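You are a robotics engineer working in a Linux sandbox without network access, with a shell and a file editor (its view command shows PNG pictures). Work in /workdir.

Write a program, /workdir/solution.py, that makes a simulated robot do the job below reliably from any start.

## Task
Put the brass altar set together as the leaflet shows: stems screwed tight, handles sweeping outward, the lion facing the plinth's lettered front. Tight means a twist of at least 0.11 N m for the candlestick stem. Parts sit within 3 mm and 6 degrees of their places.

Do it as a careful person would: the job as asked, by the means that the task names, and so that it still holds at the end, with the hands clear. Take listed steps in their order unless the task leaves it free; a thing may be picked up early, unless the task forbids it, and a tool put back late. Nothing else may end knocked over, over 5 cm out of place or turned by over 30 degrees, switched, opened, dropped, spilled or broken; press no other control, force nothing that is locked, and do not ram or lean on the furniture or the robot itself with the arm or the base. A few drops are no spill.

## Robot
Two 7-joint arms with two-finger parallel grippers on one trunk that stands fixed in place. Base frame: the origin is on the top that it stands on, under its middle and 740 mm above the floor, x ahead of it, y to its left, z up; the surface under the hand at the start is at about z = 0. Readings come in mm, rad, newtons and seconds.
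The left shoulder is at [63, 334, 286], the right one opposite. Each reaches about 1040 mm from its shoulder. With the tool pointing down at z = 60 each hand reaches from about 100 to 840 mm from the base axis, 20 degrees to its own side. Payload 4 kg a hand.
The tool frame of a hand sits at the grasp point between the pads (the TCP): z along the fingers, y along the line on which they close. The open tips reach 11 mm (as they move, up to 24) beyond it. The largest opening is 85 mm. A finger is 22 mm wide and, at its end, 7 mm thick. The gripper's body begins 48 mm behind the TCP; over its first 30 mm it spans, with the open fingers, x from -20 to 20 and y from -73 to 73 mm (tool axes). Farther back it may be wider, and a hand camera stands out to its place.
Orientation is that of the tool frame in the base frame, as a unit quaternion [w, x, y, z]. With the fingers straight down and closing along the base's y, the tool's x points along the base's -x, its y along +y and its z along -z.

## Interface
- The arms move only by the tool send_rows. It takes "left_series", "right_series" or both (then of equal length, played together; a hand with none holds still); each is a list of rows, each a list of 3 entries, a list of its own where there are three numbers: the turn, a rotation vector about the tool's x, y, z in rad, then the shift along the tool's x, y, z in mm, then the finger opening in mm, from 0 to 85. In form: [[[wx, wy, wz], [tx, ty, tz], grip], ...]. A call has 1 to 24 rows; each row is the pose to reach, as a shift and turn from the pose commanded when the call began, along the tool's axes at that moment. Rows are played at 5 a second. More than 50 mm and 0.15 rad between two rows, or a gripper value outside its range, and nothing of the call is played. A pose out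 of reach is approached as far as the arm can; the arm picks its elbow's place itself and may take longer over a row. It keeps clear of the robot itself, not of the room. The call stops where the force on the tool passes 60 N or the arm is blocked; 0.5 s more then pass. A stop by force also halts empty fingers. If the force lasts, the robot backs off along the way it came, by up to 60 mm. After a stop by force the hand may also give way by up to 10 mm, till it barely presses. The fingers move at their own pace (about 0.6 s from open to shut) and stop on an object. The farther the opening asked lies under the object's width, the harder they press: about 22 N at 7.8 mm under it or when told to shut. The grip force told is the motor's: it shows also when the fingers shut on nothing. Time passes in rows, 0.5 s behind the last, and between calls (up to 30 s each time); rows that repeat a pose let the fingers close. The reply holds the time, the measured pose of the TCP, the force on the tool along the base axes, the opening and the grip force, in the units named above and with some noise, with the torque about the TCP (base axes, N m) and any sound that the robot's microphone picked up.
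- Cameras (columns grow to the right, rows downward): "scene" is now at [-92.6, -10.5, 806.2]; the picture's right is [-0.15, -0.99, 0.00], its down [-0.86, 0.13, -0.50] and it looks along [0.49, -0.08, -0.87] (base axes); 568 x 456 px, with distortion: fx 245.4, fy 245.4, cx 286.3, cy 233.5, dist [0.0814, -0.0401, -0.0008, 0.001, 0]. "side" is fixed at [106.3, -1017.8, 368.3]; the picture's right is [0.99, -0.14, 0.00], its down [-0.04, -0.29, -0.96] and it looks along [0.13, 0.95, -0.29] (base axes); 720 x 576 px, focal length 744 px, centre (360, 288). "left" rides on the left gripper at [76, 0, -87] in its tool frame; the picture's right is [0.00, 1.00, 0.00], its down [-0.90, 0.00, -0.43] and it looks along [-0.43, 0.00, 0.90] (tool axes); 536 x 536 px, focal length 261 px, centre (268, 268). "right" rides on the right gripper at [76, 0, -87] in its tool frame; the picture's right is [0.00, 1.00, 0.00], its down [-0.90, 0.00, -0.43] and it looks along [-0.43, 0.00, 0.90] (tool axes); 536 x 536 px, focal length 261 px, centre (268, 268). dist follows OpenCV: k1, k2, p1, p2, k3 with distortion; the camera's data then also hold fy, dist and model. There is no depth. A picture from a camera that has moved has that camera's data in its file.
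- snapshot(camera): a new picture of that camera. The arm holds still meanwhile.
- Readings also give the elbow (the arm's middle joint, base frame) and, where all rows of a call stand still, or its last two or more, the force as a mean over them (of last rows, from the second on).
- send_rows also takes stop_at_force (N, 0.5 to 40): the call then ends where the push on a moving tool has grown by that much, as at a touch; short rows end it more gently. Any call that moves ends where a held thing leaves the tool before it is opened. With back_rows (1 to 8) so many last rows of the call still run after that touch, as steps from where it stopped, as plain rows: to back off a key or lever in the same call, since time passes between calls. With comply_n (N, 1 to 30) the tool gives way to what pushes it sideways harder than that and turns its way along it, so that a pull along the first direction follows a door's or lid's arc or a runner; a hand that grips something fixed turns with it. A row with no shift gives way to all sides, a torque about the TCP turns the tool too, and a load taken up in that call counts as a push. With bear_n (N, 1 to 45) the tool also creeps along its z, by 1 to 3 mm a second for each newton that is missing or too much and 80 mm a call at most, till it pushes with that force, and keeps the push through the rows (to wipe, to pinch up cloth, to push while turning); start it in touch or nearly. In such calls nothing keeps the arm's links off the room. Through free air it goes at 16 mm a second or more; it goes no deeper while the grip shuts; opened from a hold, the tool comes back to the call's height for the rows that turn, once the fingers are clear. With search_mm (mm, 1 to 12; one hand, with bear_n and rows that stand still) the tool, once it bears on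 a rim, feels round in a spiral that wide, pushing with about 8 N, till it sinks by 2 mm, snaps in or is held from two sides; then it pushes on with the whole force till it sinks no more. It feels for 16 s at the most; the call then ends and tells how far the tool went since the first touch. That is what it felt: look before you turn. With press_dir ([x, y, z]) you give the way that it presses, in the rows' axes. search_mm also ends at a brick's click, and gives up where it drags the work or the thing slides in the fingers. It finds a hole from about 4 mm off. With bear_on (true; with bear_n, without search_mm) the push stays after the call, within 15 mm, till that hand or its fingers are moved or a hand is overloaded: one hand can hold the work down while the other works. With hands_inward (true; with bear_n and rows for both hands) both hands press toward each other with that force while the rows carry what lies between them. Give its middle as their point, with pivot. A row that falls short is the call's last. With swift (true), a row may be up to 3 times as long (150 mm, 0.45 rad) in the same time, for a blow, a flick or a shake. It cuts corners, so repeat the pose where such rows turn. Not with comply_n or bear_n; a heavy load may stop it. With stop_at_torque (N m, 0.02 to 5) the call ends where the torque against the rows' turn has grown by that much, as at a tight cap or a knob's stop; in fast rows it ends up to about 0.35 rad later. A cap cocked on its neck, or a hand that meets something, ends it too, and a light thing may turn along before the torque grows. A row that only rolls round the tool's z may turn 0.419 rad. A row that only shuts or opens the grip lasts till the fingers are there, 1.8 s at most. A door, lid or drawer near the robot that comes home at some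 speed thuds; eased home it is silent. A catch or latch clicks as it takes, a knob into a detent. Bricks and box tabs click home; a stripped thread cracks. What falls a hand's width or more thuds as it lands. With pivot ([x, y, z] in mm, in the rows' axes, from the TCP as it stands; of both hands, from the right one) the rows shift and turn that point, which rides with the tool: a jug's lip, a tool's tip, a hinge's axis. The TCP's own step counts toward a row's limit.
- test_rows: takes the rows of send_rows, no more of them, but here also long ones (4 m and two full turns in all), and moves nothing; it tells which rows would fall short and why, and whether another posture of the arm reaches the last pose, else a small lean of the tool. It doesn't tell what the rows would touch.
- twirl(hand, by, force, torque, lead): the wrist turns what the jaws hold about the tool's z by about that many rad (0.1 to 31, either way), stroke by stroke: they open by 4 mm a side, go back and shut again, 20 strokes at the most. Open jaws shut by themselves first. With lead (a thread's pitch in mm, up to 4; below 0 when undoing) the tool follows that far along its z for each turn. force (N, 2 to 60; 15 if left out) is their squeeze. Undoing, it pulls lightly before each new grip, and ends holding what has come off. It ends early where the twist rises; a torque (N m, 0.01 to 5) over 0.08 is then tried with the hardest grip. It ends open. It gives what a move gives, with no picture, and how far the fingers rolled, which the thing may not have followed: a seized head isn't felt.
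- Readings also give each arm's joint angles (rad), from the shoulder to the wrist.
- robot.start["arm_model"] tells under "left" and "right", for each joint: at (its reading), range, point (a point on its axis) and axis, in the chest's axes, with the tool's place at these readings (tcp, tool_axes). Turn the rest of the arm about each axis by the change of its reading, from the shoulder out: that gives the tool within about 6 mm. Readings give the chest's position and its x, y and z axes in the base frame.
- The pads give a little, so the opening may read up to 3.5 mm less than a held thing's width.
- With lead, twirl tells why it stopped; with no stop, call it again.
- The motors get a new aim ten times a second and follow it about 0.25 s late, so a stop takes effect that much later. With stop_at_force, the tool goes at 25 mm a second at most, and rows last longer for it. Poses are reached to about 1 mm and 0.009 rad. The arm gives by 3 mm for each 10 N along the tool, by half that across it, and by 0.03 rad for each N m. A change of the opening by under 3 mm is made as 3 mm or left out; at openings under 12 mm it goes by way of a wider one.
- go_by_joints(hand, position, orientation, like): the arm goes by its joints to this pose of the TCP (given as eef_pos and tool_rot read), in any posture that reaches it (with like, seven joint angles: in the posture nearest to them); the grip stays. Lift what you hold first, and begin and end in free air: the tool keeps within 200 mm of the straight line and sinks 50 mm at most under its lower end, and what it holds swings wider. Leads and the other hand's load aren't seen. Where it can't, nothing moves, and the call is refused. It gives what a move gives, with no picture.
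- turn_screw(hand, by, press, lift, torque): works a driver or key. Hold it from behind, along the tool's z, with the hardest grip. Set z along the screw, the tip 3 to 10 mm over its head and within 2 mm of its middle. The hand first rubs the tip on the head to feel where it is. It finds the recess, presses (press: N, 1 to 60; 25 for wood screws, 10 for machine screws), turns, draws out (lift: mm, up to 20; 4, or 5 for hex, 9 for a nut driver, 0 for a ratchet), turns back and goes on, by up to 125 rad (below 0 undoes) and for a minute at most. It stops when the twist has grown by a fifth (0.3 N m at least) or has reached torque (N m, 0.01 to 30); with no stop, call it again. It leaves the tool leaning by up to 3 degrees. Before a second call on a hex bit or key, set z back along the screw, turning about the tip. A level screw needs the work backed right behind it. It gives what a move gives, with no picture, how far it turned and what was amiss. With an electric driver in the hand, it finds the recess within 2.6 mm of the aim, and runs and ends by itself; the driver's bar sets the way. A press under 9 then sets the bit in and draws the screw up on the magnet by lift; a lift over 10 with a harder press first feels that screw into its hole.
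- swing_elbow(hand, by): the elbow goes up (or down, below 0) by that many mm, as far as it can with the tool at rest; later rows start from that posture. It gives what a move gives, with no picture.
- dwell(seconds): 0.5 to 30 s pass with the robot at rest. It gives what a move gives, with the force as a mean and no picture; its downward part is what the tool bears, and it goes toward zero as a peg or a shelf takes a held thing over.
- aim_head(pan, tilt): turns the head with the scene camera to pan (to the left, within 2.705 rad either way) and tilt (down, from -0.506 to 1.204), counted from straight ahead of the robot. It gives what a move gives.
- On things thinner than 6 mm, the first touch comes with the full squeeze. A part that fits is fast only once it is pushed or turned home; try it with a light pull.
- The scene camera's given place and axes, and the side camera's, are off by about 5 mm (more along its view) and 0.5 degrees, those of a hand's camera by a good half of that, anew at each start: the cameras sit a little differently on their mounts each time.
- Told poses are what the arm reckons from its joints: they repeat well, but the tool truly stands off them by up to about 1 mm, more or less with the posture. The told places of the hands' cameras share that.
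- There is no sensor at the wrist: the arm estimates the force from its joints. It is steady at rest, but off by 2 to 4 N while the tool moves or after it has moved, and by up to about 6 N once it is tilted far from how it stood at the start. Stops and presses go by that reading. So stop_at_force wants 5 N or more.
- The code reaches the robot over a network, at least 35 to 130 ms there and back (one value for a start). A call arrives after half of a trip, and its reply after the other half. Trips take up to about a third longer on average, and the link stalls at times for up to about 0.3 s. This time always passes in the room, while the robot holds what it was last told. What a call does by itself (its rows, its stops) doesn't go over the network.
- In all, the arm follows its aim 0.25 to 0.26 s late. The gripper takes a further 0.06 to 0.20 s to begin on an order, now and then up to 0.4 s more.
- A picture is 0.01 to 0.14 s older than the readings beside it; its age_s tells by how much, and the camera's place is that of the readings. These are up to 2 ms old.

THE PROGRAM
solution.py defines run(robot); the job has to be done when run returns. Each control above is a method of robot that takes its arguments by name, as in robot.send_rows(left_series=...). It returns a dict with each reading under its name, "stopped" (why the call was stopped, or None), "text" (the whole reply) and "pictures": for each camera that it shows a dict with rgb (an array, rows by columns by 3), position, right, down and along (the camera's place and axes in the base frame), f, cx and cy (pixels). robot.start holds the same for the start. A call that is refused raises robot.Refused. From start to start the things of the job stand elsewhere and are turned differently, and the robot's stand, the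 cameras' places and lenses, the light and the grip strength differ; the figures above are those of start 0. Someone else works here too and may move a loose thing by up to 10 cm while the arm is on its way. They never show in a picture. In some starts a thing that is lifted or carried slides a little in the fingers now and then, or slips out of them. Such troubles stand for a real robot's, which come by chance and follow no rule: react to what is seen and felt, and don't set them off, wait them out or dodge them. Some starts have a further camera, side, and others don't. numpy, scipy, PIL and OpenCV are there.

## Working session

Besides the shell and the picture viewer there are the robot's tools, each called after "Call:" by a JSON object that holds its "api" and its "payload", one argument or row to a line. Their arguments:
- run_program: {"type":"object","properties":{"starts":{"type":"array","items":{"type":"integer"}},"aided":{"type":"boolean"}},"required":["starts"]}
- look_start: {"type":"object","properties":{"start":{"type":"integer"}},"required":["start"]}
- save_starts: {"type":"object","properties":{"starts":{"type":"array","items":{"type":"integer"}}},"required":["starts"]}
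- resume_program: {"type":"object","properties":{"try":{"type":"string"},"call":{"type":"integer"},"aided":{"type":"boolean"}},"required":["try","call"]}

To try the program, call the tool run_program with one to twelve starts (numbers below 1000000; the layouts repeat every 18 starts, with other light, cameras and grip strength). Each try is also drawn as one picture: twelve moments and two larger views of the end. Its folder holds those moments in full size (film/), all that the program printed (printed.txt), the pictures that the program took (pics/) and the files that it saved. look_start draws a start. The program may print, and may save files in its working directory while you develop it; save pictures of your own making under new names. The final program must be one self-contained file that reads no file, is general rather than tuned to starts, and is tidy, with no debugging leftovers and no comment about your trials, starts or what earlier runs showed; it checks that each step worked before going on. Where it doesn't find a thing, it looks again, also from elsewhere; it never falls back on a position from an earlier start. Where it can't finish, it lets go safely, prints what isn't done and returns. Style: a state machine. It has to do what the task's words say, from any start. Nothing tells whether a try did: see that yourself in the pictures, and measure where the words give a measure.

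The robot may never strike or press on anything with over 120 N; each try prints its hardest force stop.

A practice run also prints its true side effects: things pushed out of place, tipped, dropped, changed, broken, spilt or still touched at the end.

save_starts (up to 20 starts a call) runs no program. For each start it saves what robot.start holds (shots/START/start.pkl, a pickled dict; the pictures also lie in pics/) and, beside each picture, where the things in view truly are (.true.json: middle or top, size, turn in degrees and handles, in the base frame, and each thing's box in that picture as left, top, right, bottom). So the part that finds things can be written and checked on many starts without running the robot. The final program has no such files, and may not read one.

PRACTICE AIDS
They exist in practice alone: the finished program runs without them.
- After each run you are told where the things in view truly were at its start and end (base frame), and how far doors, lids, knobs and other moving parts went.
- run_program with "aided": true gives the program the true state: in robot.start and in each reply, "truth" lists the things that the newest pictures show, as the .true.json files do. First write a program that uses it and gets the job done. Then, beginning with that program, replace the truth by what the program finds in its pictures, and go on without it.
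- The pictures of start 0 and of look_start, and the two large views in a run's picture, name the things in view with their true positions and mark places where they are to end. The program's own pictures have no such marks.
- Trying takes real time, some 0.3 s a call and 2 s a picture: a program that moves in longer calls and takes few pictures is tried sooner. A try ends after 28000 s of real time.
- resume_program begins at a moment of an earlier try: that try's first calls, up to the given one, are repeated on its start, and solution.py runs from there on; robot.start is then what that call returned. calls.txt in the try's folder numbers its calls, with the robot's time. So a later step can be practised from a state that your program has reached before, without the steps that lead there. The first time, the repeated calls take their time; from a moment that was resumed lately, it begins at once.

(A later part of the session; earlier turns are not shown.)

Call:
{"api": "run_program", "payload": {
  "starts": [36,37,38,39,40,41,42,43,44,45],
  "aided": true
}}

```text
start 36: the program ran to its end; ended at 1227 s after 590 calls; force stops 0; side effects: none; picture: runs/025_start36/film.png
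truly, at the start (base frame, mm): altar plinth middle [359.0, -72.0, 31.0], turned -99.0 degrees; brass urn middle [384.0, -323.0, 51.0], turned 82.0 degrees; urn handle middle [201.0, -356.0, 45.0], turned -85.0 degrees; urn handle middle [207.0, -421.0, 45.0], turned -85.0 degrees; lion lid middle [251.0, -515.0, 32.0], turned -164.0 degrees; drip pan middle [114.0, 21.0, 7.0], turned -19.0 degrees; candle socket middle [213.0, 2.0, 16.0], turned -122.0 degrees; drip pan middle [281.0, 387.0, 7.0], turned -90.0 degrees; candle socket middle [218.0, 107.0, 16.0], turned -123.0 degrees; candlestick stem middle [333.0, 225.0, 14.0], turned -103.0 degrees; candlestick stem middle [275.0, -390.0, 45.0], turned -127.0 degrees; gift box leaflet middle [551.0, -430.0, 133.0], turned 90.0 degrees; red gift box lid flap middle [530.0, -50.0, 2.0], turned to -0.0 degrees (shut 90.0, open 0.0); red gift box lid middle [597.0, -50.0, 2.0], turned to -0.0 degrees (shut 90.0, open 0.0); red gift box right lid wing middle [595.0, 44.0, 2.0], turned to 0.0 degrees (shut 90.0, open 0.0); red gift box back wall middle [669.0, -50.0, 2.0], turned to -0.0 degrees (shut 90.0, open 0.0)
truly, at the end (base frame, mm): altar plinth middle [359.0, -72.0, 31.0], turned -99.0 degrees; brass urn middle [359.0, -73.0, 65.0], turned -99.0 degrees; urn handle middle [213.0, -414.0, 26.0], turned 142.0 degrees; urn handle middle [350.0, -128.0, 117.0], turned -99.0 degrees; lion lid middle [251.0, -515.0, 32.0], turned -164.0 degrees; drip pan middle [114.0, 21.0, 7.0], turned -19.0 degrees; candle socket middle [213.0, 2.0, 16.0], turned -122.0 degrees; drip pan middle [281.0, 387.0, 7.0], turned -90.0 degrees; candle socket middle [218.0, 107.0, 16.0], turned -123.0 degrees; candlestick stem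 middle [333.0, 225.0, 14.0], turned -103.0 degrees; candlestick stem middle [275.0, -390.0, 45.0], turned -127.0 degrees
truly, parts that move: red gift box lid flap turns from 90 (shut) to 0 (open) degrees: -0 at the start, -0 to -0 on the way, -0 at the end; red gift box lid turns from 90 (shut) to 0 (open) degrees: -0 at the start, -0 to -0 on the way, -0 at the end; red gift box right lid wing turns from 90 (shut) to 0 (open) degrees: 0 at the start, 0 to 0 on the way, 0 at the end; red gift box back wall turns from 90 (shut) to 0 (open) degrees: -0 at the start, -0 to -0 on the way, -0 at the end; red gift box left lid wing turns from 90 (shut) to 0 (open) degrees: 0 at the start, 0 to 0 on the way, 0 at the end; red gift box left back ear turns from 90 (shut) to 0 (open) degrees: 0 at the start, 0 to 0 on the way, 0 at the end; red gift box right back ear turns from 90 (shut) to 0 (open) degrees: 0 at the start, 0 to 0 on the way, 0 at the end
[220] carry: FORCED DROP handle hover
[220] (handle at [368. -17. 158.] bottom 122, grasped at t=204)
[316] no handle found; looking again
[395] approach: the handle is not where it was
[437] approach: the handle is not where it was
[494] approach: the handle is not where it was
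[514] no handle found; looking again
[618] (handle slid 3)
[620] (handle slid 4)
[680] (search handle)
[722] (search handle)
[724] insert: the handle doesn't go in
[724] (handle at [ 201. -431.   74.] bottom 38, grasped at t=600)
[752] no handle found; looking again
[824] no handle found; looking again
[894] approach: no free way
[943] no handle found; looking again
[1008] no handle found; looking again
[1100] approach: the handle is not where it was
[1128] no handle found; looking again
[1191] no handle found; looking again
[1227] not in place: handle, lid, stem, stem, pan, pan, socket, socket
[1227] real time 1275 cpu 81 calls 590

start 37: the program ran to its end; ended at 645 s after 332 calls; force stops 0; side effects: none; picture: runs/025_start37/film.png
truly, at the start (base frame, mm): altar plinth middle [368.0, 109.0, 31.0], turned -90.0 degrees; brass urn middle [369.0, -136.0, 51.0], turned -72.0 degrees; urn handle middle [300.0, -263.0, 45.0], turned -73.0 degrees; urn handle middle [319.0, -325.0, 45.0], turned -73.0 degrees; lion lid middle [263.0, -57.0, 32.0], turned -178.0 degrees; drip pan middle [201.0, 64.0, 7.0], turned 33.0 degrees; candle socket middle [267.0, 236.0, 16.0], turned 77.0 degrees; drip pan middle [273.0, 592.0, 7.0], turned -147.0 degrees; candle socket middle [272.0, 326.0, 16.0], turned -45.0 degrees; candlestick stem middle [274.0, 402.0, 14.0], turned -27.0 degrees; candlestick stem middle [386.0, -275.0, 45.0], turned -67.0 degrees; gift box leaflet middle [551.0, -280.0, 133.0], turned 90.0 degrees; red gift box right lid wing middle [595.0, 194.0, 2.0], turned to 0.0 degrees (shut 90.0, open 0.0); red gift box lid flap middle [530.0, 100.0, 2.0], turned to -0.0 degrees (shut 90.0, open 0.0); handle stand middle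 [310.0, -294.0, 10.0], turned -73.0 degrees; red gift box lid middle [597.0, 100.0, 2.0], turned to -0.0 degrees (shut 90.0, open 0.0)
truly, at the end (base frame, mm): altar plinth middle [368.0, 109.0, 31.0], turned -90.0 degrees; brass urn middle [368.0, 110.0, 65.0], turned -90.0 degrees; urn handle middle [368.0, 166.0, 117.0], turned 90.0 degrees; urn handle middle [368.0, 54.0, 117.0], turned -90.0 degrees; lion lid middle [263.0, -57.0, 32.0], turned -178.0 degrees; drip pan middle [201.0, 64.0, 7.0], turned 33.0 degrees; candle socket middle [267.0, 236.0, 16.0], turned 77.0 degrees; drip pan middle [273.0, 592.0, 7.0], turned -147.0 degrees; candle socket middle [272.0, 326.0, 16.0], turned -45.0 degrees; candlestick stem middle [274.0, 402.0, 14.0], turned -27.0 degrees; candlestick stem middle [386.0, -275.0, 45.0], turned -67.0 degrees; pink banded bamboo tube middle [320.0, -775.0, 9.0], turned -90.0 degrees; teal banded bamboo tube middle [335.0, -679.0, 9.0], turned -90.0 degrees; orange banded bamboo tube middle [335.0, -727.0, 9.0], turned -90.0 degrees
truly, parts that move: red gift box right lid wing turns from 90 (shut) to 0 (open) degrees: 0 at the start, 0 to 0 on the way, 0 at the end; red gift box lid flap turns from 90 (shut) to 0 (open) degrees: -0 at the start, -0 to -0 on the way, -0 at the end; red gift box lid turns from 90 (shut) to 0 (open) degrees: -0 at the start, -0 to -0 on the way, -0 at the end; red gift box left lid wing turns from 90 (shut) to 0 (open) degrees: 0 at the start, 0 to 0 on the way, 0 at the end; red gift box right back ear turns from 90 (shut) to 0 (open) degrees: 0 at the start, 0 to 0 on the way, 0 at the end; red gift box back wall turns from 90 (shut) to 0 (open) degrees: -0 at the start, -0 to -0 on the way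, -0 at the end; red gift box left back ear turns from 90 (shut) to 0 (open) degrees: 0 at the start, 0 to 0 on the way, 0 at the end
[143] approach: the urn is not where it was
[203] (urn slid 18)
[318] carry: FORCED DROP handle way
[318] (handle at [ 286. -116.   64.] bottom 28, grasped at t=309)
[428] carry: FORCED DROP handle lift
[428] (handle at [ 279. -167.   52.] bottom 42, grasped at t=422)
[606] (handle slid 2)
[635] STOP after handle
[645] not in place: lid, stem, stem, pan, pan, socket, socket
[645] real time 764 cpu 62 calls 332

start 38: the program ran to its end; ended at 656 s after 336 calls; force stops 0; side effects: none; picture: runs/025_start38/film.png
truly, at the start (base frame, mm): altar plinth middle [373.0, 111.0, 31.0], turned 96.0 degrees; brass urn middle [379.0, -145.0, 51.0], turned -70.0 degrees; urn handle middle [251.0, -95.0, 45.0], turned -76.0 degrees; urn handle middle [267.0, -157.0, 45.0], turned -76.0 degrees; lion lid middle [195.0, 60.0, 32.0], turned -110.0 degrees; drip pan middle [422.0, 388.0, 7.0], turned -176.0 degrees; candle socket middle [342.0, 302.0, 16.0], turned 22.0 degrees; drip pan middle [243.0, 540.0, 7.0], turned 173.0 degrees; candle socket middle [287.0, 463.0, 16.0], turned 166.0 degrees; candlestick stem middle [197.0, 287.0, 45.0], turned -74.0 degrees; candlestick stem middle [347.0, -264.0, 45.0], turned -72.0 degrees; handle stand middle [259.0, -126.0, 10.0], turned -76.0 degrees; altar set leaflet middle [577.0, 464.0, 133.0], turned -89.0 degrees; gift box leaflet middle [551.0, -280.0, 133.0], turned 90.0 degrees; red gift box lid flap middle [530.0, 100.0, 2.0], turned to -0.0 degrees (shut 90.0, open 0.0); red gift box right lid wing middle [595.0, 194.0, 2.0], turned to 0.0 degrees (shut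 90.0, open 0.0)
truly, at the end (base frame, mm): altar plinth middle [373.0, 111.0, 31.0], turned 96.0 degrees; brass urn middle [374.0, 110.0, 65.0], turned 96.0 degrees; urn handle middle [379.0, 54.0, 117.0], turned -86.0 degrees; urn handle middle [368.0, 166.0, 117.0], turned 96.0 degrees; lion lid middle [195.0, 60.0, 32.0], turned -110.0 degrees; drip pan middle [422.0, 388.0, 7.0], turned -176.0 degrees; candle socket middle [342.0, 302.0, 16.0], turned 22.0 degrees; drip pan middle [243.0, 540.0, 7.0], turned 173.0 degrees; candle socket middle [287.0, 463.0, 16.0], turned 166.0 degrees; candlestick stem middle [197.0, 287.0, 45.0], turned -74.0 degrees; candlestick stem middle [347.0, -264.0, 45.0], turned -72.0 degrees; pink banded bamboo tube middle [320.0, -775.0, 9.0], turned -90.0 degrees; teal banded bamboo tube middle [335.0, -679.0, 9.0], turned -90.0 degrees; orange banded bamboo tube middle [335.0, -727.0, 9.0], turned -90.0 degrees
truly, parts that move: red gift box lid flap turns from 90 (shut) to 0 (open) degrees: -0 at the start, -0 to -0 on the way, -0 at the end; red gift box right lid wing turns from 90 (shut) to 0 (open) degrees: 0 at the start, 0 to 0 on the way, 0 at the end; red gift box lid turns from 90 (shut) to 0 (open) degrees: -0 at the start, -0 to -0 on the way, -0 at the end; red gift box right back ear turns from 90 (shut) to 0 (open) degrees: 0 at the start, 0 to 0 on the way, 0 at the end; red gift box left lid wing turns from 90 (shut) to 0 (open) degrees: 0 at the start, 0 to 0 on the way, 0 at the end; red gift box left back ear turns from 90 (shut) to 0 (open) degrees: 0 at the start, 0 to 0 on the way, 0 at the end; red gift box back wall turns from 90 (shut) to 0 (open) degrees: -0 at the start, -0 to -0 on the way,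 -0 at the end
[145] approach: the urn is not where it was
[204] (urn slid 29)
[316] carry: FORCED DROP handle way
[316] (handle at [328.  -5.  95.] bottom 59, grasped at t=308)
[386] (handle slid 4)
[389] (handle slid 2)
[434] carry: FORCED DROP handle hover
[434] (handle at [379.  54. 161.] bottom 125, grasped at t=423)
[602] (handle slid 2)
[641] STOP after handle
[656] not in place: lid, stem, stem, pan, pan, socket, socket
[656] real time 774 cpu 57 calls 336

start 39: the program ran to its end; ended at 728 s after 376 calls; force stops 0; side effects: none; picture: runs/025_start39/film.png
truly, at the start (base frame, mm): altar plinth middle [310.0, -50.0, 31.0], turned -90.0 degrees; brass urn middle [325.0, -300.0, 51.0], turned -70.0 degrees; urn handle middle [199.0, -373.0, 45.0], turned -84.0 degrees; urn handle middle [206.0, -438.0, 45.0], turned -84.0 degrees; lion lid middle [188.0, -173.0, 32.0], turned -25.0 degrees; drip pan middle [342.0, 191.0, 7.0], turned -105.0 degrees; candle socket middle [194.0, -99.0, 16.0], turned -128.0 degrees; drip pan middle [192.0, 161.0, 7.0], turned 99.0 degrees; candle socket middle [231.0, 375.0, 16.0], turned 111.0 degrees; candlestick stem middle [108.0, 202.0, 14.0], turned 123.0 degrees; candlestick stem middle [316.0, -410.0, 45.0], turned -79.0 degrees; gift box leaflet middle [501.0, -430.0, 133.0], turned 90.0 degrees; red gift box lid flap middle [480.0, -50.0, 2.0], turned to -0.0 degrees (shut 90.0, open 0.0); red gift box right lid wing middle [545.0, 44.0, 2.0], turned to 0.0 degrees (shut 90.0, open 0.0); red gift box lid middle [547.0, -50.0, 2.0], turned to -0.0 degrees (shut 90.0, open 0.0); red gift box left lid wing middle [545.0, -145.0, 2.0], turned to 0.0 degrees (shut 90.0, open 0.0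)
truly, at the end (base frame, mm): altar plinth middle [310.0, -50.0, 31.0], turned -90.0 degrees; brass urn middle [310.0, -49.0, 65.0], turned -90.0 degrees; urn handle middle [310.0, 7.0, 117.0], turned 90.0 degrees; urn handle middle [310.0, -105.0, 117.0], turned -89.0 degrees; lion lid middle [188.0, -173.0, 32.0], turned -25.0 degrees; drip pan middle [342.0, 191.0, 7.0], turned -105.0 degrees; candle socket middle [194.0, -99.0, 16.0], turned -128.0 degrees; drip pan middle [192.0, 161.0, 7.0], turned 99.0 degrees; candle socket middle [231.0, 375.0, 16.0], turned 111.0 degrees; candlestick stem middle [108.0, 202.0, 14.0], turned 123.0 degrees; candlestick stem middle [316.0, -410.0, 45.0], turned -79.0 degrees; teal banded bamboo tube middle [285.0, -829.0, 9.0], turned -90.0 degrees
truly, parts that move: red gift box lid flap turns from 90 (shut) to 0 (open) degrees: -0 at the start, -0 to -0 on the way, -0 at the end; red gift box right lid wing turns from 90 (shut) to 0 (open) degrees: 0 at the start, 0 to 0 on the way, 0 at the end; red gift box lid turns from 90 (shut) to 0 (open) degrees: -0 at the start, -0 to -0 on the way, -0 at the end; red gift box left lid wing turns from 90 (shut) to 0 (open) degrees: 0 at the start, 0 to 0 on the way, 0 at the end; red gift box back wall turns from 90 (shut) to 0 (open) degrees: -0 at the start, -0 to -0 on the way, -0 at the end; red gift box left back ear turns from 90 (shut) to 0 (open) degrees: 0 at the start, 0 to 0 on the way, 0 at the end; red gift box right back ear turns from 90 (shut) to 0 (open) degrees: 0 at the start, 0 to 0 on the way, 0 at the end
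[212] carry: FORCED DROP handle hover
[212] (handle at [310.   6. 158.] bottom 122, grasped at t=194)
[356] carry: FORCED DROP handle way
[356] (handle at [ 260. -364.   64.] bottom 28, grasped at t=347)
[424] (handle slid 2)
[651] (handle slid 2)
[706] (handle slid 4)
[721] STOP after handle
[728] not in place: lid, stem, stem, pan, pan, socket, socket
[728] real time 838 cpu 63 calls 376

start 40: the program ran to its end; ended at 425 s after 222 calls; force stops 0; side effects: none; picture: runs/025_start40/film.png
truly, at the start (base frame, mm): altar plinth middle [349.0, -58.0, 31.0], turned -96.0 degrees; brass urn middle [185.0, -140.0, 51.0], turned -180.0 degrees; urn handle middle [260.0, -339.0, 45.0], turned -110.0 degrees; urn handle middle [238.0, -400.0, 45.0], turned -110.0 degrees; lion lid middle [296.0, -512.0, 32.0], turned 37.0 degrees; drip pan middle [390.0, 183.0, 7.0], turned -68.0 degrees; candle socket middle [482.0, 61.0, 16.0], turned 22.0 degrees; drip pan middle [135.0, 22.0, 7.0], turned 81.0 degrees; candle socket middle [327.0, 216.0, 16.0], turned 178.0 degrees; candlestick stem middle [203.0, 124.0, 14.0], turned 55.0 degrees; candlestick stem middle [355.0, -316.0, 45.0], turned -58.0 degrees; gift box leaflet middle [551.0, -430.0, 133.0], turned 90.0 degrees; red gift box lid flap middle [530.0, -50.0, 2.0], turned to -0.0 degrees (shut 90.0, open 0.0); red gift box right lid wing middle [595.0, 44.0, 2.0], turned to 0.0 degrees (shut 90.0, open 0.0); red gift box lid middle [597.0, -50.0, 2.0], turned to -0.0 degrees (shut 90.0, open 0.0); red gift box right back ear middle [670.0, 57.0, 2.0], turned to 0.0 degrees (shut 90.0, open 0.0)
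truly, at the end (base frame, mm): altar plinth middle [349.0, -58.0, 31.0], turned -96.0 degrees; brass urn middle [349.0, -58.0, 65.0], turned -96.0 degrees; urn handle middle [343.0, -114.0, 117.0], turned -95.0 degrees; urn handle middle [354.0, -2.0, 117.0], turned 84.0 degrees; lion lid middle [296.0, -512.0, 32.0], turned 37.0 degrees; drip pan middle [390.0, 183.0, 7.0], turned -68.0 degrees; candle socket middle [482.0, 61.0, 16.0], turned 22.0 degrees; drip pan middle [135.0, 22.0, 7.0], turned 81.0 degrees; candle socket middle [327.0, 216.0, 16.0], turned 178.0 degrees; candlestick stem middle [203.0, 124.0, 14.0], turned 55.0 degrees; candlestick stem middle [355.0, -316.0, 45.0], turned -58.0 degrees
truly, parts that move: red gift box lid flap turns from 90 (shut) to 0 (open) degrees: -0 at the start, -0 to -0 on the way, -0 at the end; red gift box right lid wing turns from 90 (shut) to 0 (open) degrees: 0 at the start, 0 to 0 on the way, 0 at the end; red gift box lid turns from 90 (shut) to 0 (open) degrees: -0 at the start, -0 to -0 on the way, -0 at the end; red gift box right back ear turns from 90 (shut) to 0 (open) degrees: 0 at the start, 0 to 0 on the way, 0 at the end; red gift box back wall turns from 90 (shut) to 0 (open) degrees: -0 at the start, -0 to -0 on the way, -0 at the end; red gift box left lid wing turns from 90 (shut) to 0 (open) degrees: 0 at the start, 0 to 0 on the way, 0 at the end
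[210] carry: FORCED DROP handle lift
[210] (handle at [ 234. -322.   71.] bottom 35, grasped at t=202)
[214] (handle slid 31)
[320] carry: FORCED DROP handle lift
[320] (handle at [ 235. -390.   72.] bottom 36, grasped at t=313)
[324] (handle slid 37)
[391] (handle slid 3)
[400] (handle slid 2)
[415] STOP after handle
[425] not in place: lid, stem, stem, pan, pan, socket, socket
[425] real time 542 cpu 42 calls 222

start 41: the program ran to its end; ended at 424 s after 213 calls; force stops 0; side effects: none; picture: runs/025_start41/film.png
truly, at the start (base frame, mm): altar plinth middle [368.0, -60.0, 31.0], turned -90.0 degrees; brass urn middle [370.0, -311.0, 51.0], turned -70.0 degrees; urn handle middle [226.0, -347.0, 45.0], turned -90.0 degrees; urn handle middle [226.0, -412.0, 45.0], turned -90.0 degrees; lion lid middle [135.0, -60.0, 32.0], turned 94.0 degrees; drip pan middle [318.0, 151.0, 7.0], turned 16.0 degrees; candle socket middle [266.0, -7.0, 16.0], turned 108.0 degrees; drip pan middle [168.0, 19.0, 7.0], turned -160.0 degrees; candle socket middle [140.0, 276.0, 16.0], turned -62.0 degrees; candlestick stem middle [353.0, 228.0, 14.0], turned -176.0 degrees; candlestick stem middle [363.0, -427.0, 45.0], turned -104.0 degrees; gift box leaflet middle [551.0, -430.0, 133.0], turned 90.0 degrees; handle stand middle [226.0, -380.0, 10.0], turned -90.0 degrees; red gift box right lid wing middle [595.0, 44.0, 2.0], turned to 0.0 degrees (shut 90.0, open 0.0); red gift box lid flap middle [530.0, -50.0, 2.0], turned to -0.0 degrees (shut 90.0, open 0.0); red gift box lid middle [597.0, -50.0, 2.0], turned to -0.0 degrees (shut 90.0, open 0.0)
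truly, at the end (base frame, mm): altar plinth middle [368.0, -60.0, 31.0], turned -90.0 degrees; brass urn middle [368.0, -60.0, 65.0], turned -90.0 degrees; urn handle middle [368.0, -5.0, 117.0], turned 89.0 degrees; urn handle middle [368.0, -116.0, 117.0], turned -89.0 degrees; lion lid middle [135.0, -60.0, 32.0], turned 94.0 degrees; drip pan middle [318.0, 151.0, 7.0], turned 16.0 degrees; candle socket middle [266.0, -7.0, 16.0], turned 108.0 degrees; drip pan middle [168.0, 19.0, 7.0], turned -160.0 degrees; candle socket middle [140.0, 276.0, 16.0], turned -62.0 degrees; candlestick stem middle [353.0, 228.0, 14.0], turned -176.0 degrees; candlestick stem middle [363.0, -427.0, 45.0], turned -104.0 degrees
truly, parts that move: red gift box right lid wing turns from 90 (shut) to 0 (open) degrees: 0 at the start, 0 to 0 on the way, 0 at the end; red gift box lid flap turns from 90 (shut) to 0 (open) degrees: -0 at the start, -0 to -0 on the way, -0 at the end; red gift box lid turns from 90 (shut) to 0 (open) degrees: -0 at the start, -0 to -0 on the way, -0 at the end; red gift box right back ear turns from 90 (shut) to 0 (open) degrees: 0 at the start, 0 to 0 on the way, 0 at the end; red gift box left lid wing turns from 90 (shut) to 0 (open) degrees: 0 at the start, 0 to 0 on the way, 0 at the end; red gift box back wall turns from 90 (shut) to 0 (open) degrees: -0 at the start, -0 to -0 on the way, -0 at the end; red gift box left back ear turns from 90 (shut) to 0 (open) degrees: 0 at the start, 0 to 0 on the way, 0 at the end
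[159] (urn slid 3)
[214] carry: row 1 steps farther than a row can; nothing moved
[214] (handle at [ 275. -205.   64.] bottom 29, grasped at t=206)
[315] carry: FORCED DROP handle lift
[315] (handle at [ 258. -349.   70.] bottom 34, grasped at t=308)
[319] (handle slid 22)
[415] STOP after handle
[424] not in place: lid, stem, stem, pan, pan, socket, socket
[424] real time 539 cpu 38 calls 213

start 42: the program ran to its end; ended at 574 s after 301 calls; force stops 0; side effects: none; picture: runs/025_start42/film.png
truly, at the start (base frame, mm): altar plinth middle [319.0, -10.0, 31.0], turned 6.0 degrees; brass urn middle [320.0, -200.0, 51.0], turned -81.0 degrees; urn handle middle [164.0, -335.0, 45.0], turned -85.0 degrees; urn handle middle [169.0, -400.0, 45.0], turned -85.0 degrees; lion lid middle [266.0, -509.0, 32.0], turned -46.0 degrees; drip pan middle [314.0, 152.0, 7.0], turned -13.0 degrees; candle socket middle [288.0, 352.0, 16.0], turned 71.0 degrees; drip pan middle [178.0, 159.0, 7.0], turned -36.0 degrees; candle socket middle [438.0, 127.0, 16.0], turned -75.0 degrees; candlestick stem middle [351.0, 270.0, 14.0], turned -115.0 degrees; candlestick stem middle [319.0, -367.0, 14.0], turned -128.0 degrees; red gift box lid flap middle [530.0, 0.0, 2.0], turned to -0.0 degrees (shut 90.0, open 0.0); red gift box lid middle [597.0, 0.0, 2.0], turned to -0.0 degrees (shut 90.0, open 0.0); red gift box left lid wing middle [595.0, -95.0, 2.0], turned to 0.0 degrees (shut 90.0, open 0.0); red gift box right lid wing middle [595.0, 94.0, 2.0], turned to 0.0 degrees (shut 90.0, open 0.0); red gift box back wall middle [669.0, 0.0, 2.0], turned to -0.0 degrees (shut 90.0, open 0.0)
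truly, at the end (base frame, mm): altar plinth middle [319.0, -10.0, 31.0], turned 6.0 degrees; brass urn middle [319.0, -10.0, 65.0], turned 6.0 degrees; urn handle middle [263.0, -16.0, 117.0], turned -174.0 degrees; urn handle middle [375.0, -5.0, 117.0], turned 5.0 degrees; lion lid middle [266.0, -509.0, 32.0], turned -46.0 degrees; drip pan middle [314.0, 152.0, 7.0], turned -13.0 degrees; candle socket middle [288.0, 352.0, 16.0], turned 71.0 degrees; drip pan middle [178.0, 159.0, 7.0], turned -36.0 degrees; candle socket middle [438.0, 127.0, 16.0], turned -75.0 degrees; candlestick stem middle [351.0, 270.0, 14.0], turned -115.0 degrees; candlestick stem middle [319.0, -367.0, 14.0], turned -128.0 degrees
truly, parts that move: red gift box lid flap turns from 90 (shut) to 0 (open) degrees: -0 at the start, -0 to -0 on the way, -0 at the end; red gift box lid turns from 90 (shut) to 0 (open) degrees: -0 at the start, -0 to -0 on the way, -0 at the end; red gift box left lid wing turns from 90 (shut) to 0 (open) degrees: 0 at the start, 0 to 0 on the way, 0 at the end; red gift box right lid wing turns from 90 (shut) to 0 (open) degrees: 0 at the start, 0 to 0 on the way, 0 at the end; red gift box back wall turns from 90 (shut) to 0 (open) degrees: -0 at the start, -0 to -0 on the way, -0 at the end; red gift box left back ear turns from 90 (shut) to 0 (open) degrees: 0 at the start, 0 to 0 on the way, 0 at the end; red gift box right back ear turns from 90 (shut) to 0 (open) degrees: 0 at the start, 0 to 0 on the way, 0 at the end
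[198] carry: FORCED DROP handle lift
[198] (handle at [ 195. -335.   72.] bottom 36, grasped at t=192)
[268] no handle found; looking again
[395] carry: FORCED DROP handle way
[395] (handle at [ 322. -185.   75.] bottom 39, grasped at t=383)
[460] align: the urn is not where it was
[460] (handle at [264. -15. 161.] bottom 125, grasped at t=450)
[474] (handle slid 7)
[565] STOP after handle
[574] not in place: lid, stem, stem, pan, pan, socket, socket
[574] real time 713 cpu 47 calls 301

start 43: the program ran to its end; ended at 836 s after 430 calls; force stops 0; side effects: none; picture: runs/025_start43/film.png
truly, at the start (base frame, mm): altar plinth middle [360.0, -50.0, 31.0], turned -90.0 degrees; brass urn middle [356.0, -304.0, 51.0], turned 96.0 degrees; urn handle middle [240.0, -412.0, 45.0], turned -92.0 degrees; urn handle middle [238.0, -477.0, 45.0], turned -92.0 degrees; lion lid middle [225.0, -131.0, 32.0], turned -35.0 degrees; drip pan middle [209.0, 326.0, 7.0], turned 164.0 degrees; candle socket middle [148.0, 97.0, 16.0], turned -87.0 degrees; drip pan middle [371.0, 210.0, 7.0], turned 77.0 degrees; candle socket middle [252.0, -1.0, 16.0], turned -140.0 degrees; candlestick stem middle [223.0, 113.0, 14.0], turned -91.0 degrees; candlestick stem middle [368.0, -424.0, 14.0], turned -137.0 degrees; gift box leaflet middle [551.0, -430.0, 133.0], turned 90.0 degrees; red gift box lid flap middle [530.0, -50.0, 2.0], turned to -0.0 degrees (shut 90.0, open 0.0); handle stand middle [239.0, -445.0, 10.0], turned -92.0 degrees; red gift box lid middle [597.0, -50.0, 2.0], turned to -0.0 degrees (shut 90.0, open 0.0); red gift box right lid wing middle [595.0, 44.0, 2.0], turned to 0.0 degrees (shut 90.0, open 0.0)
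truly, at the end (base frame, mm): altar plinth middle [360.0, -50.0, 31.0], turned -90.0 degrees; brass urn middle [361.0, -50.0, 65.0], turned -90.0 degrees; urn handle middle [360.0, -106.0, 117.0], turned -90.0 degrees; urn handle middle [361.0, 6.0, 117.0], turned 90.0 degrees; lion lid middle [226.0, -134.0, 32.0], turned -36.0 degrees; drip pan middle [209.0, 326.0, 7.0], turned 164.0 degrees; candle socket middle [148.0, 97.0, 16.0], turned -87.0 degrees; drip pan middle [371.0, 210.0, 7.0], turned 77.0 degrees; candle socket middle [252.0, -1.0, 16.0], turned -140.0 degrees; candlestick stem middle [223.0, 113.0, 14.0], turned -91.0 degrees; candlestick stem middle [368.0, -424.0, 14.0], turned -137.0 degrees
truly, parts that move: red gift box lid flap turns from 90 (shut) to 0 (open) degrees: -0 at the start, -0 to -0 on the way, -0 at the end; red gift box lid turns from 90 (shut) to 0 (open) degrees: -0 at the start, -0 to -0 on the way, -0 at the end; red gift box right lid wing turns from 90 (shut) to 0 (open) degrees: 0 at the start, 0 to 0 on the way, 0 at the end; red gift box left lid wing turns from 90 (shut) to 0 (open) degrees: 0 at the start, 0 to 0 on the way, 0 at the end; red gift box back wall turns from 90 (shut) to 0 (open) degrees: -0 at the start, -0 to -0 on the way, -0 at the end; red gift box left back ear turns from 90 (shut) to 0 (open) degrees: 0 at the start, 0 to 0 on the way, 0 at the end; red gift box right back ear turns from 90 (shut) to 0 (open) degrees: 0 at the start, 0 to 0 on the way, 0 at the end
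[160] (urn slid 4)
[214] carry: FORCED DROP handle lift
[214] (handle at [ 240. -411.   72.] bottom 36, grasped at t=208)
[218] (handle slid 31)
[382] carry: FORCED DROP handle way
[382] (handle at [ 145. -114.   64.] bottom 28, grasped at t=367)
[441] grasp: the handle has slipped
[441] (handle at [ 147. -112.   31.] bottom 24, grasped at t=439)
[445] (handle slid 22)
[529] carry: the left hand was stopped: stopped in row 10 (left hand): the held thing left the tool; the commanded pose is now the measured one
[529] (handle at [ 375. -299.   64.] bottom 29, grasped at t=512)
[599] grasp: the handle can't be set down as it is held
[599] (handle at [ 340. -304.   32.] bottom 26, grasped at t=597)
[827] STOP after handle
[836] not in place: lid, stem, stem, pan, pan, socket, socket
[836] real time 998 cpu 70 calls 430

start 44: the program ran to its end; ended at 742 s after 394 calls; force stops 0; side effects: none; picture: runs/025_start44/film.png
truly, at the start (base frame, mm): altar plinth middle [379.0, -105.0, 31.0], turned 90.0 degrees; brass urn middle [153.0, -125.0, 51.0], turned -10.0 degrees; urn handle middle [230.0, -451.0, 45.0], turned -55.0 degrees; urn handle middle [267.0, -505.0, 45.0], turned -55.0 degrees; lion lid middle [485.0, -224.0, 32.0], turned -88.0 degrees; drip pan middle [268.0, -43.0, 7.0], turned 77.0 degrees; candle socket middle [310.0, 350.0, 16.0], turned 172.0 degrees; drip pan middle [245.0, 47.0, 7.0], turned 161.0 degrees; candle socket middle [336.0, 261.0, 16.0], turned -151.0 degrees; candlestick stem middle [277.0, 175.0, 14.0], turned -149.0 degrees; candlestick stem middle [366.0, -404.0, 14.0], turned 178.0 degrees; gift box leaflet middle [551.0, -480.0, 133.0], turned 90.0 degrees; altar set leaflet middle [538.0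, 279.0, 133.0], turned -89.0 degrees; red gift box right lid wing middle [595.0, -6.0, 2.0], turned to 0.0 degrees (shut 90.0, open 0.0); red gift box lid flap middle [530.0, -100.0, 2.0], turned to -0.0 degrees (shut 90.0, open 0.0); red gift box left lid wing middle [595.0, -195.0, 2.0], turned to 0.0 degrees (shut 90.0, open 0.0)
truly, at the end (base frame, mm): altar plinth middle [379.0, -105.0, 31.0], turned 90.0 degrees; brass urn middle [379.0, -105.0, 65.0], turned 90.0 degrees; urn handle middle [379.0, -49.0, 117.0], turned 91.0 degrees; urn handle middle [380.0, -161.0, 117.0], turned -90.0 degrees; lion lid middle [485.0, -224.0, 32.0], turned -88.0 degrees; drip pan middle [268.0, -43.0, 7.0], turned 77.0 degrees; candle socket middle [310.0, 350.0, 16.0], turned 172.0 degrees; drip pan middle [245.0, 47.0, 7.0], turned 161.0 degrees; candle socket middle [336.0, 261.0, 16.0], turned -151.0 degrees; candlestick stem middle [277.0, 175.0, 14.0], turned -149.0 degrees; candlestick stem middle [366.0, -404.0, 14.0], turned 178.0 degrees
truly, parts that move: red gift box right lid wing turns from 90 (shut) to 0 (open) degrees: 0 at the start, 0 to 0 on the way, 0 at the end; red gift box lid flap turns from 90 (shut) to 0 (open) degrees: -0 at the start, -0 to -0 on the way, -0 at the end; red gift box left lid wing turns from 90 (shut) to 0 (open) degrees: 0 at the start, 0 to 0 on the way, 0 at the end; red gift box left back ear turns from 90 (shut) to 0 (open) degrees: 0 at the start, 0 to 0 on the way, 0 at the end; red gift box right back ear turns from 90 (shut) to 0 (open) degrees: 0 at the start, 0 to 0 on the way, 0 at the end; red gift box lid turns from 90 (shut) to 0 (open) degrees: -0 at the start, -0 to -0 on the way, -0 at the end; red gift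 box back wall turns from 90 (shut) to 0 (open) degrees: -0 at the start, -0 to -0 on the way, -0 at the end
[222] carry: FORCED DROP handle hover
[222] (handle at [ 379. -161.  160.] bottom 124, grasped at t=209)
[311] (handle slid 2)
[511] carry: FORCED DROP handle hover
[511] (handle at [378. -49. 160.] bottom 124, grasped at t=495)
[735] STOP after handle
[742] not in place: lid, stem, stem, pan, pan, socket, socket
[742] real time 910 cpu 64 calls 394

start 45: the program ran to its end; ended at 1475 s after 809 calls; force stops 0; side effects: none; picture: runs/025_start45/film.png
truly, at the start (base frame, mm): altar plinth middle [351.0, -11.0, 31.0], turned -91.0 degrees; brass urn middle [360.0, -262.0, 51.0], turned 77.0 degrees; urn handle middle [187.0, -339.0, 45.0], turned -63.0 degrees; urn handle middle [216.0, -397.0, 45.0], turned -63.0 degrees; lion lid middle [181.0, 12.0, 32.0], turned -110.0 degrees; drip pan middle [484.0, 112.0, 7.0], turned 180.0 degrees; candle socket middle [191.0, 273.0, 16.0], turned -62.0 degrees; drip pan middle [205.0, 99.0, 7.0], turned 107.0 degrees; candle socket middle [210.0, 379.0, 16.0], turned -96.0 degrees; candlestick stem middle [320.0, 241.0, 14.0], turned -89.0 degrees; candlestick stem middle [367.0, -405.0, 14.0], turned 114.0 degrees; gift box leaflet middle [551.0, -380.0, 133.0], turned 90.0 degrees; red gift box right lid wing middle [595.0, 94.0, 2.0], turned to 0.0 degrees (shut 90.0, open 0.0); red gift box lid flap middle [530.0, 0.0, 2.0], turned to -0.0 degrees (shut 90.0, open 0.0); altar set leaflet middle [587.0, 370.0, 133.0], turned -92.0 degrees; red gift box lid middle [597.0, 0.0, 2.0], turned to -0.0 degrees (shut 90.0, open 0.0)
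truly, at the end (base frame, mm): altar plinth middle [351.0, -11.0, 31.0], turned -91.0 degrees; brass urn middle [351.0, -11.0, 65.0], turned -91.0 degrees; urn handle middle [209.0, -210.0, 16.0], turned -30.0 degrees; urn handle middle [350.0, -68.0, 117.0], turned -92.0 degrees; lion lid middle [181.0, 12.0, 32.0], turned -110.0 degrees; drip pan middle [484.0, 112.0, 7.0], turned 180.0 degrees; candle socket middle [191.0, 273.0, 16.0], turned -62.0 degrees; drip pan middle [205.0, 99.0, 7.0], turned 107.0 degrees; candle socket middle [210.0, 379.0, 16.0], turned -96.0 degrees; candlestick stem middle [320.0, 241.0, 14.0], turned -89.0 degrees; candlestick stem middle [367.0, -405.0, 14.0], turned 114.0 degrees
truly, parts that move: red gift box right lid wing turns from 90 (shut) to 0 (open) degrees: 0 at the start, 0 to 0 on the way, 0 at the end; red gift box lid flap turns from 90 (shut) to 0 (open) degrees: -0 at the start, -0 to -0 on the way, -0 at the end; red gift box lid turns from 90 (shut) to 0 (open) degrees: -0 at the start, -0 to -0 on the way, -0 at the end; red gift box left lid wing turns from 90 (shut) to 0 (open) degrees: 0 at the start, 0 to 0 on the way, 0 at the end; red gift box right back ear turns from 90 (shut) to 0 (open) degrees: 0 at the start, 0 to 0 on the way, 0 at the end; red gift box back wall turns from 90 (shut) to 0 (open) degrees: -0 at the start, -0 to -0 on the way, -0 at the end; red gift box left back ear turns from 90 (shut) to 0 (open) degrees: 0 at the start, 0 to 0 on the way, 0 at the end
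[200] carry: FORCED DROP handle lift
[200] (handle at [ 192. -331.   79.] bottom 43, grasped at t=194)
[949] (handle slid 2)
[1475] not in place: handle, lid, stem, stem, pan, pan, socket, socket
[1475] real time 1631 cpu 123 calls 809
```

```bash
cd /workdir && sed -n '/FORCED/,$p' runs/025_start36/log.txt | cut -c1-260 | head -120
```

```text
>>> carry: FORCED DROP handle hover
== recover t=220 call=99 cpu=25
== examine t=226 call=102 cpu=25
   #29 locate urn 0.84 moved [-0.1  -0.5   1.12] [-0.1 -0.  -0.2] | true[ 0.2 -0.3  0.7] yaw -99.0 (-99) tilt 0 (0)
   #29 seated handle False home share 0.22 contrast 0.02
   #32 locate plinth 0.75 moved [ 0.16  0.03 -0.15] [ 0.  0. -0.] | true[0.2 0.7 1.4] yaw -99.0 (-99) tilt 0 (0)
== identify t=266 call=125 cpu=26
   views [30, 31, 32] found [('socket', [218.0, 105.0, 15.0], 0), ('socket', [213.0, 1.0, 14.0], 0), ('pan', [114.0, 21.0, 5.0], 0), ('stem', [275.0, -390.0, 44.0], 0), ('lid', [251.0, -516.0, 32.0], 0), ('stem', [333.0, 225.0, 12.0], 91), ('pan', [282.0, 387.
== choose t=266 call=125 cpu=27
== approach t=266 call=125 cpu=27 handle left lean 0.26 cost 0.3 pt 34 at [ 206. -421.   44.] tilt 0 -> urn
   #33 locate handle 0.78 moved [ 0.15 -0.59  1.07] [ 0. -0.  0.] | true[0.7 0.3 0.4] yaw -85.0 (-85) tilt 0 (0)
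   #34 locate handle 0.74 moved [-0.24 -0.08 -0.37] [ 0.  -0.  -0.1] | true[0.9 0.4 0.7] yaw -85.0 (-85) tilt 0 (0)
   #35 locate handle 0.83 moved [-0.05  0.21 -0.52] [0.1 0.  0. ] | true[1.  0.2 1.3] yaw -85.0 (-85) tilt 0 (0)
== grasp t=288 call=137 cpu=27
   #36 load 0.87 w 12.2 moved [ 0.07 -0.    0.  ] [ 0.1 -0.1 -0.3] | true[-0.2  0.7  1.3] yaw -85.0 (-86) tilt 0 (0)
== carry t=292 call=140 cpu=27
== align t=301 call=143 cpu=28
   #37 load 0.93 w 12.2 moved [0.03 0.02 0.08] [ 0.   0.  -0.3] | true[0.5 1.3 1.2] yaw -98.0 (-99) tilt 0 (0)
   #37 locate urn 0.78 moved [-0.01 -0.44 -0.47] [ 0.1 -0.  -0.2] | true[0.2 0.2 1.3] yaw -99.0 (-99) tilt 0 (0)
   #38 load 0.89 w 12.2 moved [0.   0.02 0.07] [ 0.1 -0.   0.1] | true[0.6 0.3 0.8] yaw -98.0 (-99) tilt 0 (0)
   #38 locate urn 0.85 moved [ 0.09  0.13 -0.35] [-0.  0. -0.] | true[0.1 0.1 1.7] yaw -99.0 (-99) tilt 0 (0)
== insert t=304 call=147 cpu=28
   off home [-0.02 -0.06  1.09] [ 0.1 -0.1  0.3] F [ 0.  -0.2  1.8] -> release
== release t=308 call=149 cpu=28
== check t=312 call=151 cpu=28
   #40 locate urn 0.84 moved [ 0.04 -0.27 -0.06] [-0.1 -0.  -0. ] | true[0.1 0.2 1.7] yaw -99.0 (-99) tilt 0 (0)
   #40 seated handle True home share 0.79 contrast 0.96
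   holds handle True [ 0.04 -0.15 -0.01] [ 0.  0. -0.]  | true[0.3 0.4 1.9] yaw -99.0 (-99) tilt 0 (0)
== choose t=316 call=155 cpu=29
>>> no handle found; looking again
   #43 locate urn 0.82 moved [-0.08  0.68  0.96] [ 0.1 -0.  -0.1] | true[ 0.2 -0.3  0.8] yaw -99.0 (-100) tilt 0 (0)
   #43 seated handle False home share 0.23 contrast 0.00
== survey t=333 call=165 cpu=29
== identify t=374 call=184 cpu=30
   views [44, 45, 46, 47, 48, 49, 50, 51] found [('socket', [218.0, 105.0, 15.0], 0), ('socket', [213.0, 1.0, 14.0], 0), ('pan', [114.0, 21.0, 5.0], 0), ('stem', [275.0, -390.0, 44.0], 0), ('lid', [251.0, -516.0, 32.0], 0), ('stem', [333.0, 225.0, 12.0], 91), 
== choose t=374 call=184 cpu=33
== approach t=374 call=184 cpu=35 handle right lean 0.53 cost 3.5 pt 42 at [291.  31.   7.] tilt 90 -> stand
   #52 locate handle 0.47 moved [3.66 0.75 2.06] [-3.5 -2.2  3.6] | true[-5.6  3.5  9.1] yaw -148.0 (-150) tilt 103 (96)
   #53 locate handle 0.40 moved [-0.63  0.37  2.33] [ 0.1 -3.  -0.1] | true[-5.2  3.1  7.7] yaw -148.0 (-150) tilt 103 (97)
>>> approach: the handle is not where it was
== recover t=395 call=191 cpu=35
== examine t=398 call=193 cpu=35
   #56 locate plinth 0.79 moved [-0.21  0.08  0.11] [ 0.   0.  -0.1] | true[0.2 0.5 1.8] yaw -99.0 (-99) tilt 0 (0)
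== identify t=411 call=203 cpu=35
   views [54, 55, 56] found [('socket', [218.0, 105.0, 15.0], 0), ('socket', [213.0, 1.0, 14.0], 0), ('pan', [114.0, 21.0, 5.0], 0), ('stem', [275.0, -390.0, 44.0], 0), ('lid', [251.0, -516.0, 32.0], 0), ('stem', [333.0, 225.0, 12.0], 91), ('pan', [282.0, 387.
== choose t=411 call=203 cpu=35
== approach t=411 call=203 cpu=36 handle left lean 0.26 cost 0.3 pt 34 at [ 207. -436.   44.] tilt 0 -> urn
   #57 locate handle 0.15 moved [ 0.46 -0.44  0.9 ] [ 0. -0.  0.] | true[142.1 308.6  72.4] yaw -99.0 (-85) tilt 0 (0)
>>> approach: the handle is not where it was
== recover t=437 call=211 cpu=36
== examine t=441 call=213 cpu=36
== identify t=469 call=226 cpu=36
   views [58, 59, 60] found [('socket', [218.0, 105.0, 15.0], 0), ('socket', [213.0, 1.0, 14.0], 0), ('pan', [114.0, 21.0, 5.0], 0), ('stem', [275.0, -390.0, 44.0], 0), ('lid', [251.0, -516.0, 32.0], 0), ('stem', [333.0, 225.0, 12.0], 91), ('pan', [282.0, 387.
== choose t=469 call=226 cpu=36
== approach t=469 call=226 cpu=39 handle right lean 0.51 cost 3.0 pt 21 at [304.  62.   6.] tilt 89 -> stand
   #61 locate handle 0.18 moved [-0.76 -6.09 -0.04] [-0.4  0.1 -8. ] | true[-10.3 -19.7  10. ] yaw -148.0 (98) tilt 103 (89)
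>>> approach: the handle is not where it was
== recover t=494 call=234 cpu=39
== examine t=498 call=236 cpu=39
   #64 locate plinth 0.75 moved [ 0.08 -0.21  0.34] [-0. -0. -0.] | true[0.1 0.7 1.5] yaw -99.0 (-99) tilt 0 (0)
== identify t=514 call=246 cpu=40
   views [62, 63, 64] found [('socket', [218.0, 105.0, 15.0], 0), ('socket', [213.0, 1.0, 14.0], 0), ('pan', [114.0, 21.0, 5.0], 0), ('stem', [275.0, -390.0, 44.0], 0), ('lid', [251.0, -516.0, 32.0], 0), ('stem', [333.0, 225.0, 12.0], 91), ('pan', [282.0, 387.
== choose t=514 call=246 cpu=41
>>> no handle found; looking again
   #67 locate urn 0.83 moved [ 0.13  0.1  -0.06] [ 0.1  0.  -0.2] | true[-0.  -0.4  1. ] yaw -99.0 (-99) tilt 0 (0)
   #67 seated handle False home share 0.14 contrast 0.00
== survey t=539 call=259 cpu=42
== identify t=577 call=275 cpu=42
   views [68, 69, 70, 71, 72, 73] found [('socket', [218.0, 105.0, 15.0], 0), ('socket', [213.0, 1.0, 14.0], 0), ('pan', [114.0, 21.0, 5.0], 0), ('stem', [275.0, -390.0, 44.0], 0), ('lid', [251.0, -516.0, 32.0], 0), ('stem', [333.0, 225.0, 12.0], 91), ('pan', 
== choose t=577 call=275 cpu=44
== approach t=577 call=275 cpu=46 handle right lean 0.61 cost 2.7 pt 42 at [291.  30.  11.] tilt 93 -> stand
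   #74 locate handle 0.82 moved [-0.15  0.01  0.78] [-0.5 -1.1 -0.2] | true[-0.8  2.7  4.7] yaw -148.0 (-152) tilt 103 (94)
   #75 locate handle 0.81 moved [-0.51  0.65  1.83] [-0.7 -1.3  0.1] | true[-0.4  2.1  3.5] yaw -148.0 (-151) tilt 103 (96)
   #76 locate handle 0.77 moved [-0.23 -0.23  1.82] [-3.4 -3.  -0.7] | true[-0.6  2.4  3.7] yaw -148.0 (-151) tilt 103 (100)
== grasp t=598 call=285 cpu=46
   #77 load 0.74 w 19.2 moved [-0.25 -0.05  0.07] [-0.1 -0.1  0.2] | true[-2.   1.8  6.1] yaw -149.0 (-151) tilt 108 (100)
== carry t=602 call=288 cpu=46
== align t=617 call=292 cpu=47
   #78 load 0.66 w 18.9 moved [ 0.95 -3.35  0.06] [-2.6 -1.1 -2. ] | true[ 0.1 -3.6  0.7] yaw -178.0 (-177) tilt 7 (3)
   #78 locate stand 0.86 moved [ 0.35  2.54 -0.59] [-0.  -0.   0.1] | true[-0.3 -1.6  0.8] yaw -85.0 (95) tilt 0 (0)
   #79 load 0.72 w 18.9 moved [ 0.81 -3.66  0.07] [-3.5 -0.7 -3.3] | true[-0.7 -1.9  0.5] yaw -176.0 (-178) tilt 5 (4)
   #79 locate stand 0.97 moved [-0.06  0.16 -0.14] [ 0.  0. -0.] | true[-0.2 -1.8  1. ] yaw -85.0 (95) tilt 0 (0)
== insert t=620 call=296 cpu=48
   stop: stopped in row 4 (right hand): the force on the tool changed by as much as was asked; the commanded pose now lies on the row's line, as far along as the tool got False F [ 6.3  2.2 -0.5] z 74.1
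   #80 load 0.79 w 18.9 moved [-0.   -0.    0.01] [0.1 0.1 0. ] | true[ 0.2 -2.5  0.5] yaw -173.0 (-175) tilt 1 (0)
   stop: stopped in row 4 (right hand): the force on the tool changed by as much as was asked; the commanded pose now lies on the row's line, as far along as the tool got False F [ 3.1 -0.4 -1.9] z 73.9
   #81 load 0.78 w 18.9 moved [-0.   -0.02 -0.01] [0.1 0.1 0. ] | true[ 0.1 -2.5  0.6] yaw -173.0 (-175) tilt 1 (0)
   stop: stopped in row 4 (right hand): the force on the tool changed by as much as was asked; the commanded pose now lies on the row's line, as far along as the tool got False F [ 3.2 -0.5 -1. ] z 74.3
   #82 load 0.79 w 18.9 moved [ 0.01 -0.02 -0.01] [ 0. -0. -0.] | true[-0.1 -2.5  0.5] yaw -173.0 (-175) tilt 1 (0)
   stop: stopped in row 4 (right hand): the force on the tool changed by as much as was asked; the commanded pose now lies on the row's line, as far along as the tool got False F [ 4.9  0.6 -1.6] z 73.9
   #83 load 0.80 w 18.9 moved [ 0.01 -0.04  0.  ] [-0. -0. -0.] | true[-0.  -1.9  0.6] yaw -173.0 (-175) tilt 1 (0)
   stop: stopped in row 5 (right hand): the force on the tool changed by as much as was asked; the commanded pose now lies on the row's line, as far along as the tool got False F [ 5.9 -1.4 -0.4] z 74.0
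   #84 load 0.78 w 18.9 moved [ 0.01 -0.02 -0.  ] [ 0.  0. -0.] | true[-0.7 -2.2  0.5] yaw -173.0 (-175) tilt 1 (0)
   stop: stopped in row 6 (right hand): the force on the tool changed by as much as was asked; the commanded pose now lies on the row's line, as far along as the tool got False F [ 2.5 -1.3 -0.6] z 74.1
   #85 load 0.74 w 18.9 moved [ 0.01 -0.04 -0.02] [-0.  -0.  -0.1] | true[ 0.1 -2.1  0.8] yaw -173.0 (-175) tilt 2 (0)
   off home [ 0.07 -3.07 32.28] [-0.3 -0.   0.1] F [ 5.4  1.2 -0.5] -> align
== align t=639 call=315 cpu=49
   #86 load 0.76 w 18.9 moved [ 0.05 -0.03  0.03] [-0.1 -0.1  0. ] | true[-0.2 -1.9  0.5] yaw -173.0 (-175) tilt 2 (0)
   #86 locate stand 0.83 moved [-0.12  0.48  0.12] [-0.  -0.  -0.1] | true[-0.1 -2.2  0.8] yaw -85.0 (95) tilt 0 (0)
   #87 load 0.81 w 18.9 moved [ 0.   -0.04 -0.  ] [-0.1  0.  -0. ] | true[-0.5 -2.3  0.1] yaw -173.0 (-175) tilt 2 (0)
   #87 locate stand 0.87 moved [-0.01  0.    0.  ] [0. 0. 0.] | true[-0.1 -2.2  0.8] yaw -85.0 (95) tilt 0 (0)
== insert t=642 call=319 cpu=49
   stop: stopped in row 5 (right hand): the force on the tool changed by as much as was asked; the commanded pose now lies on the row's line, as far along as the tool got False F [3.5 0.3 0.1] z 74.3
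   #88 load 0.79 w 18.9 moved [-0.02 -0.05  0.01] [-0.   0.1 -0.1] | true[-0.1 -2.1  0.6] yaw -173.0 (-175) tilt 2 (0)
   stop: stopped in row 5 (right hand): the force on the tool changed by as much as was asked; the commanded pose now lies on the row's line, as far along as the tool got False F [ 4.2  1.1 -2.7] z 73.9
   #89 load 0.78 w 18.9 moved [ 0.01 -0.02 -0.02] [-0. -0. -0.] | true[-0.5 -2.   0.5] yaw -173.0 (-175) tilt 1 (0)
   stop: stopped in row 5 (right hand): the force on the tool changed by as much as was asked; the commanded pose now lies on the row's line, as far along as the tool got False F [ 4.2 -0.1 -0.7] z 74.1
   #90 load 0.80 w 18.9 moved [ 0.01 -0.03  0.01] [-0. -0. -0.] | true[-0.1 -2.   0.6] yaw -173.0 (-175) tilt 1 (0)
   stop: stopped in row 6 (right hand): the force on the tool changed by as much as was asked; the commanded pose now lies on the row's line, as far along as the tool got False F [ 6.1  0.6 -0.6] z 74.0
   #91 load 0.79 w 18.9 moved [ 0.   -0.03 -0.02] [-0.1 -0.1 -0. ] | true[-0.5 -2.8  0.7] yaw -173.0 (-176) tilt 1 (0)
   stop: stopped in row 5 (right hand): the force on the tool changed by as much as was asked; the commanded pose now lies on the row's line, as far along as the tool got False F [ 3.9  0.9 -2.4] z 74.2
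   #92 load 0.78 w 18.9 moved [ 0.02 -0.09 -0.02] [-0.2 -0.1 -0.1] | true[-0.4 -2.   0.6] yaw -173.0 (-175) tilt 2 (1)
   stop: stopped in row 6 (right hand): the force on the tool changed by as much as was asked; the commanded pose now lies on the row's line, as far along as the tool got False F [ 4.9 -0.9 -3.6] z 73.9
   #93 load 0.80 w 18.9 moved [-0.01 -0.05  0.02] [-0.  0. -0.] | true[-0.1 -2.   0.5] yaw -173.0 (-175) tilt 1 (0)
   stop: stopped in row 6 (right hand): the force on the tool changed by as much as was asked; the commanded pose now lies on the row's line, as far along as the tool got False F [ 4.7  1.4 -0.7] z 73.7
   #94 load 0.81 w 18.9 moved [ 0.02 -0.06  0.01] [-0.1 -0.  -0.1] | true[ 0.  -2.   0.6] yaw -173.0 (-175) tilt 1 (0)
   SEARCH time: 680.5
left_eef_pos: [130.1, 700.2, 399.5]
left_tool_rot: [-0.001, 0.826, 0.564, 0.0]
left_force: [0.9, -0.3, 0.2]
```

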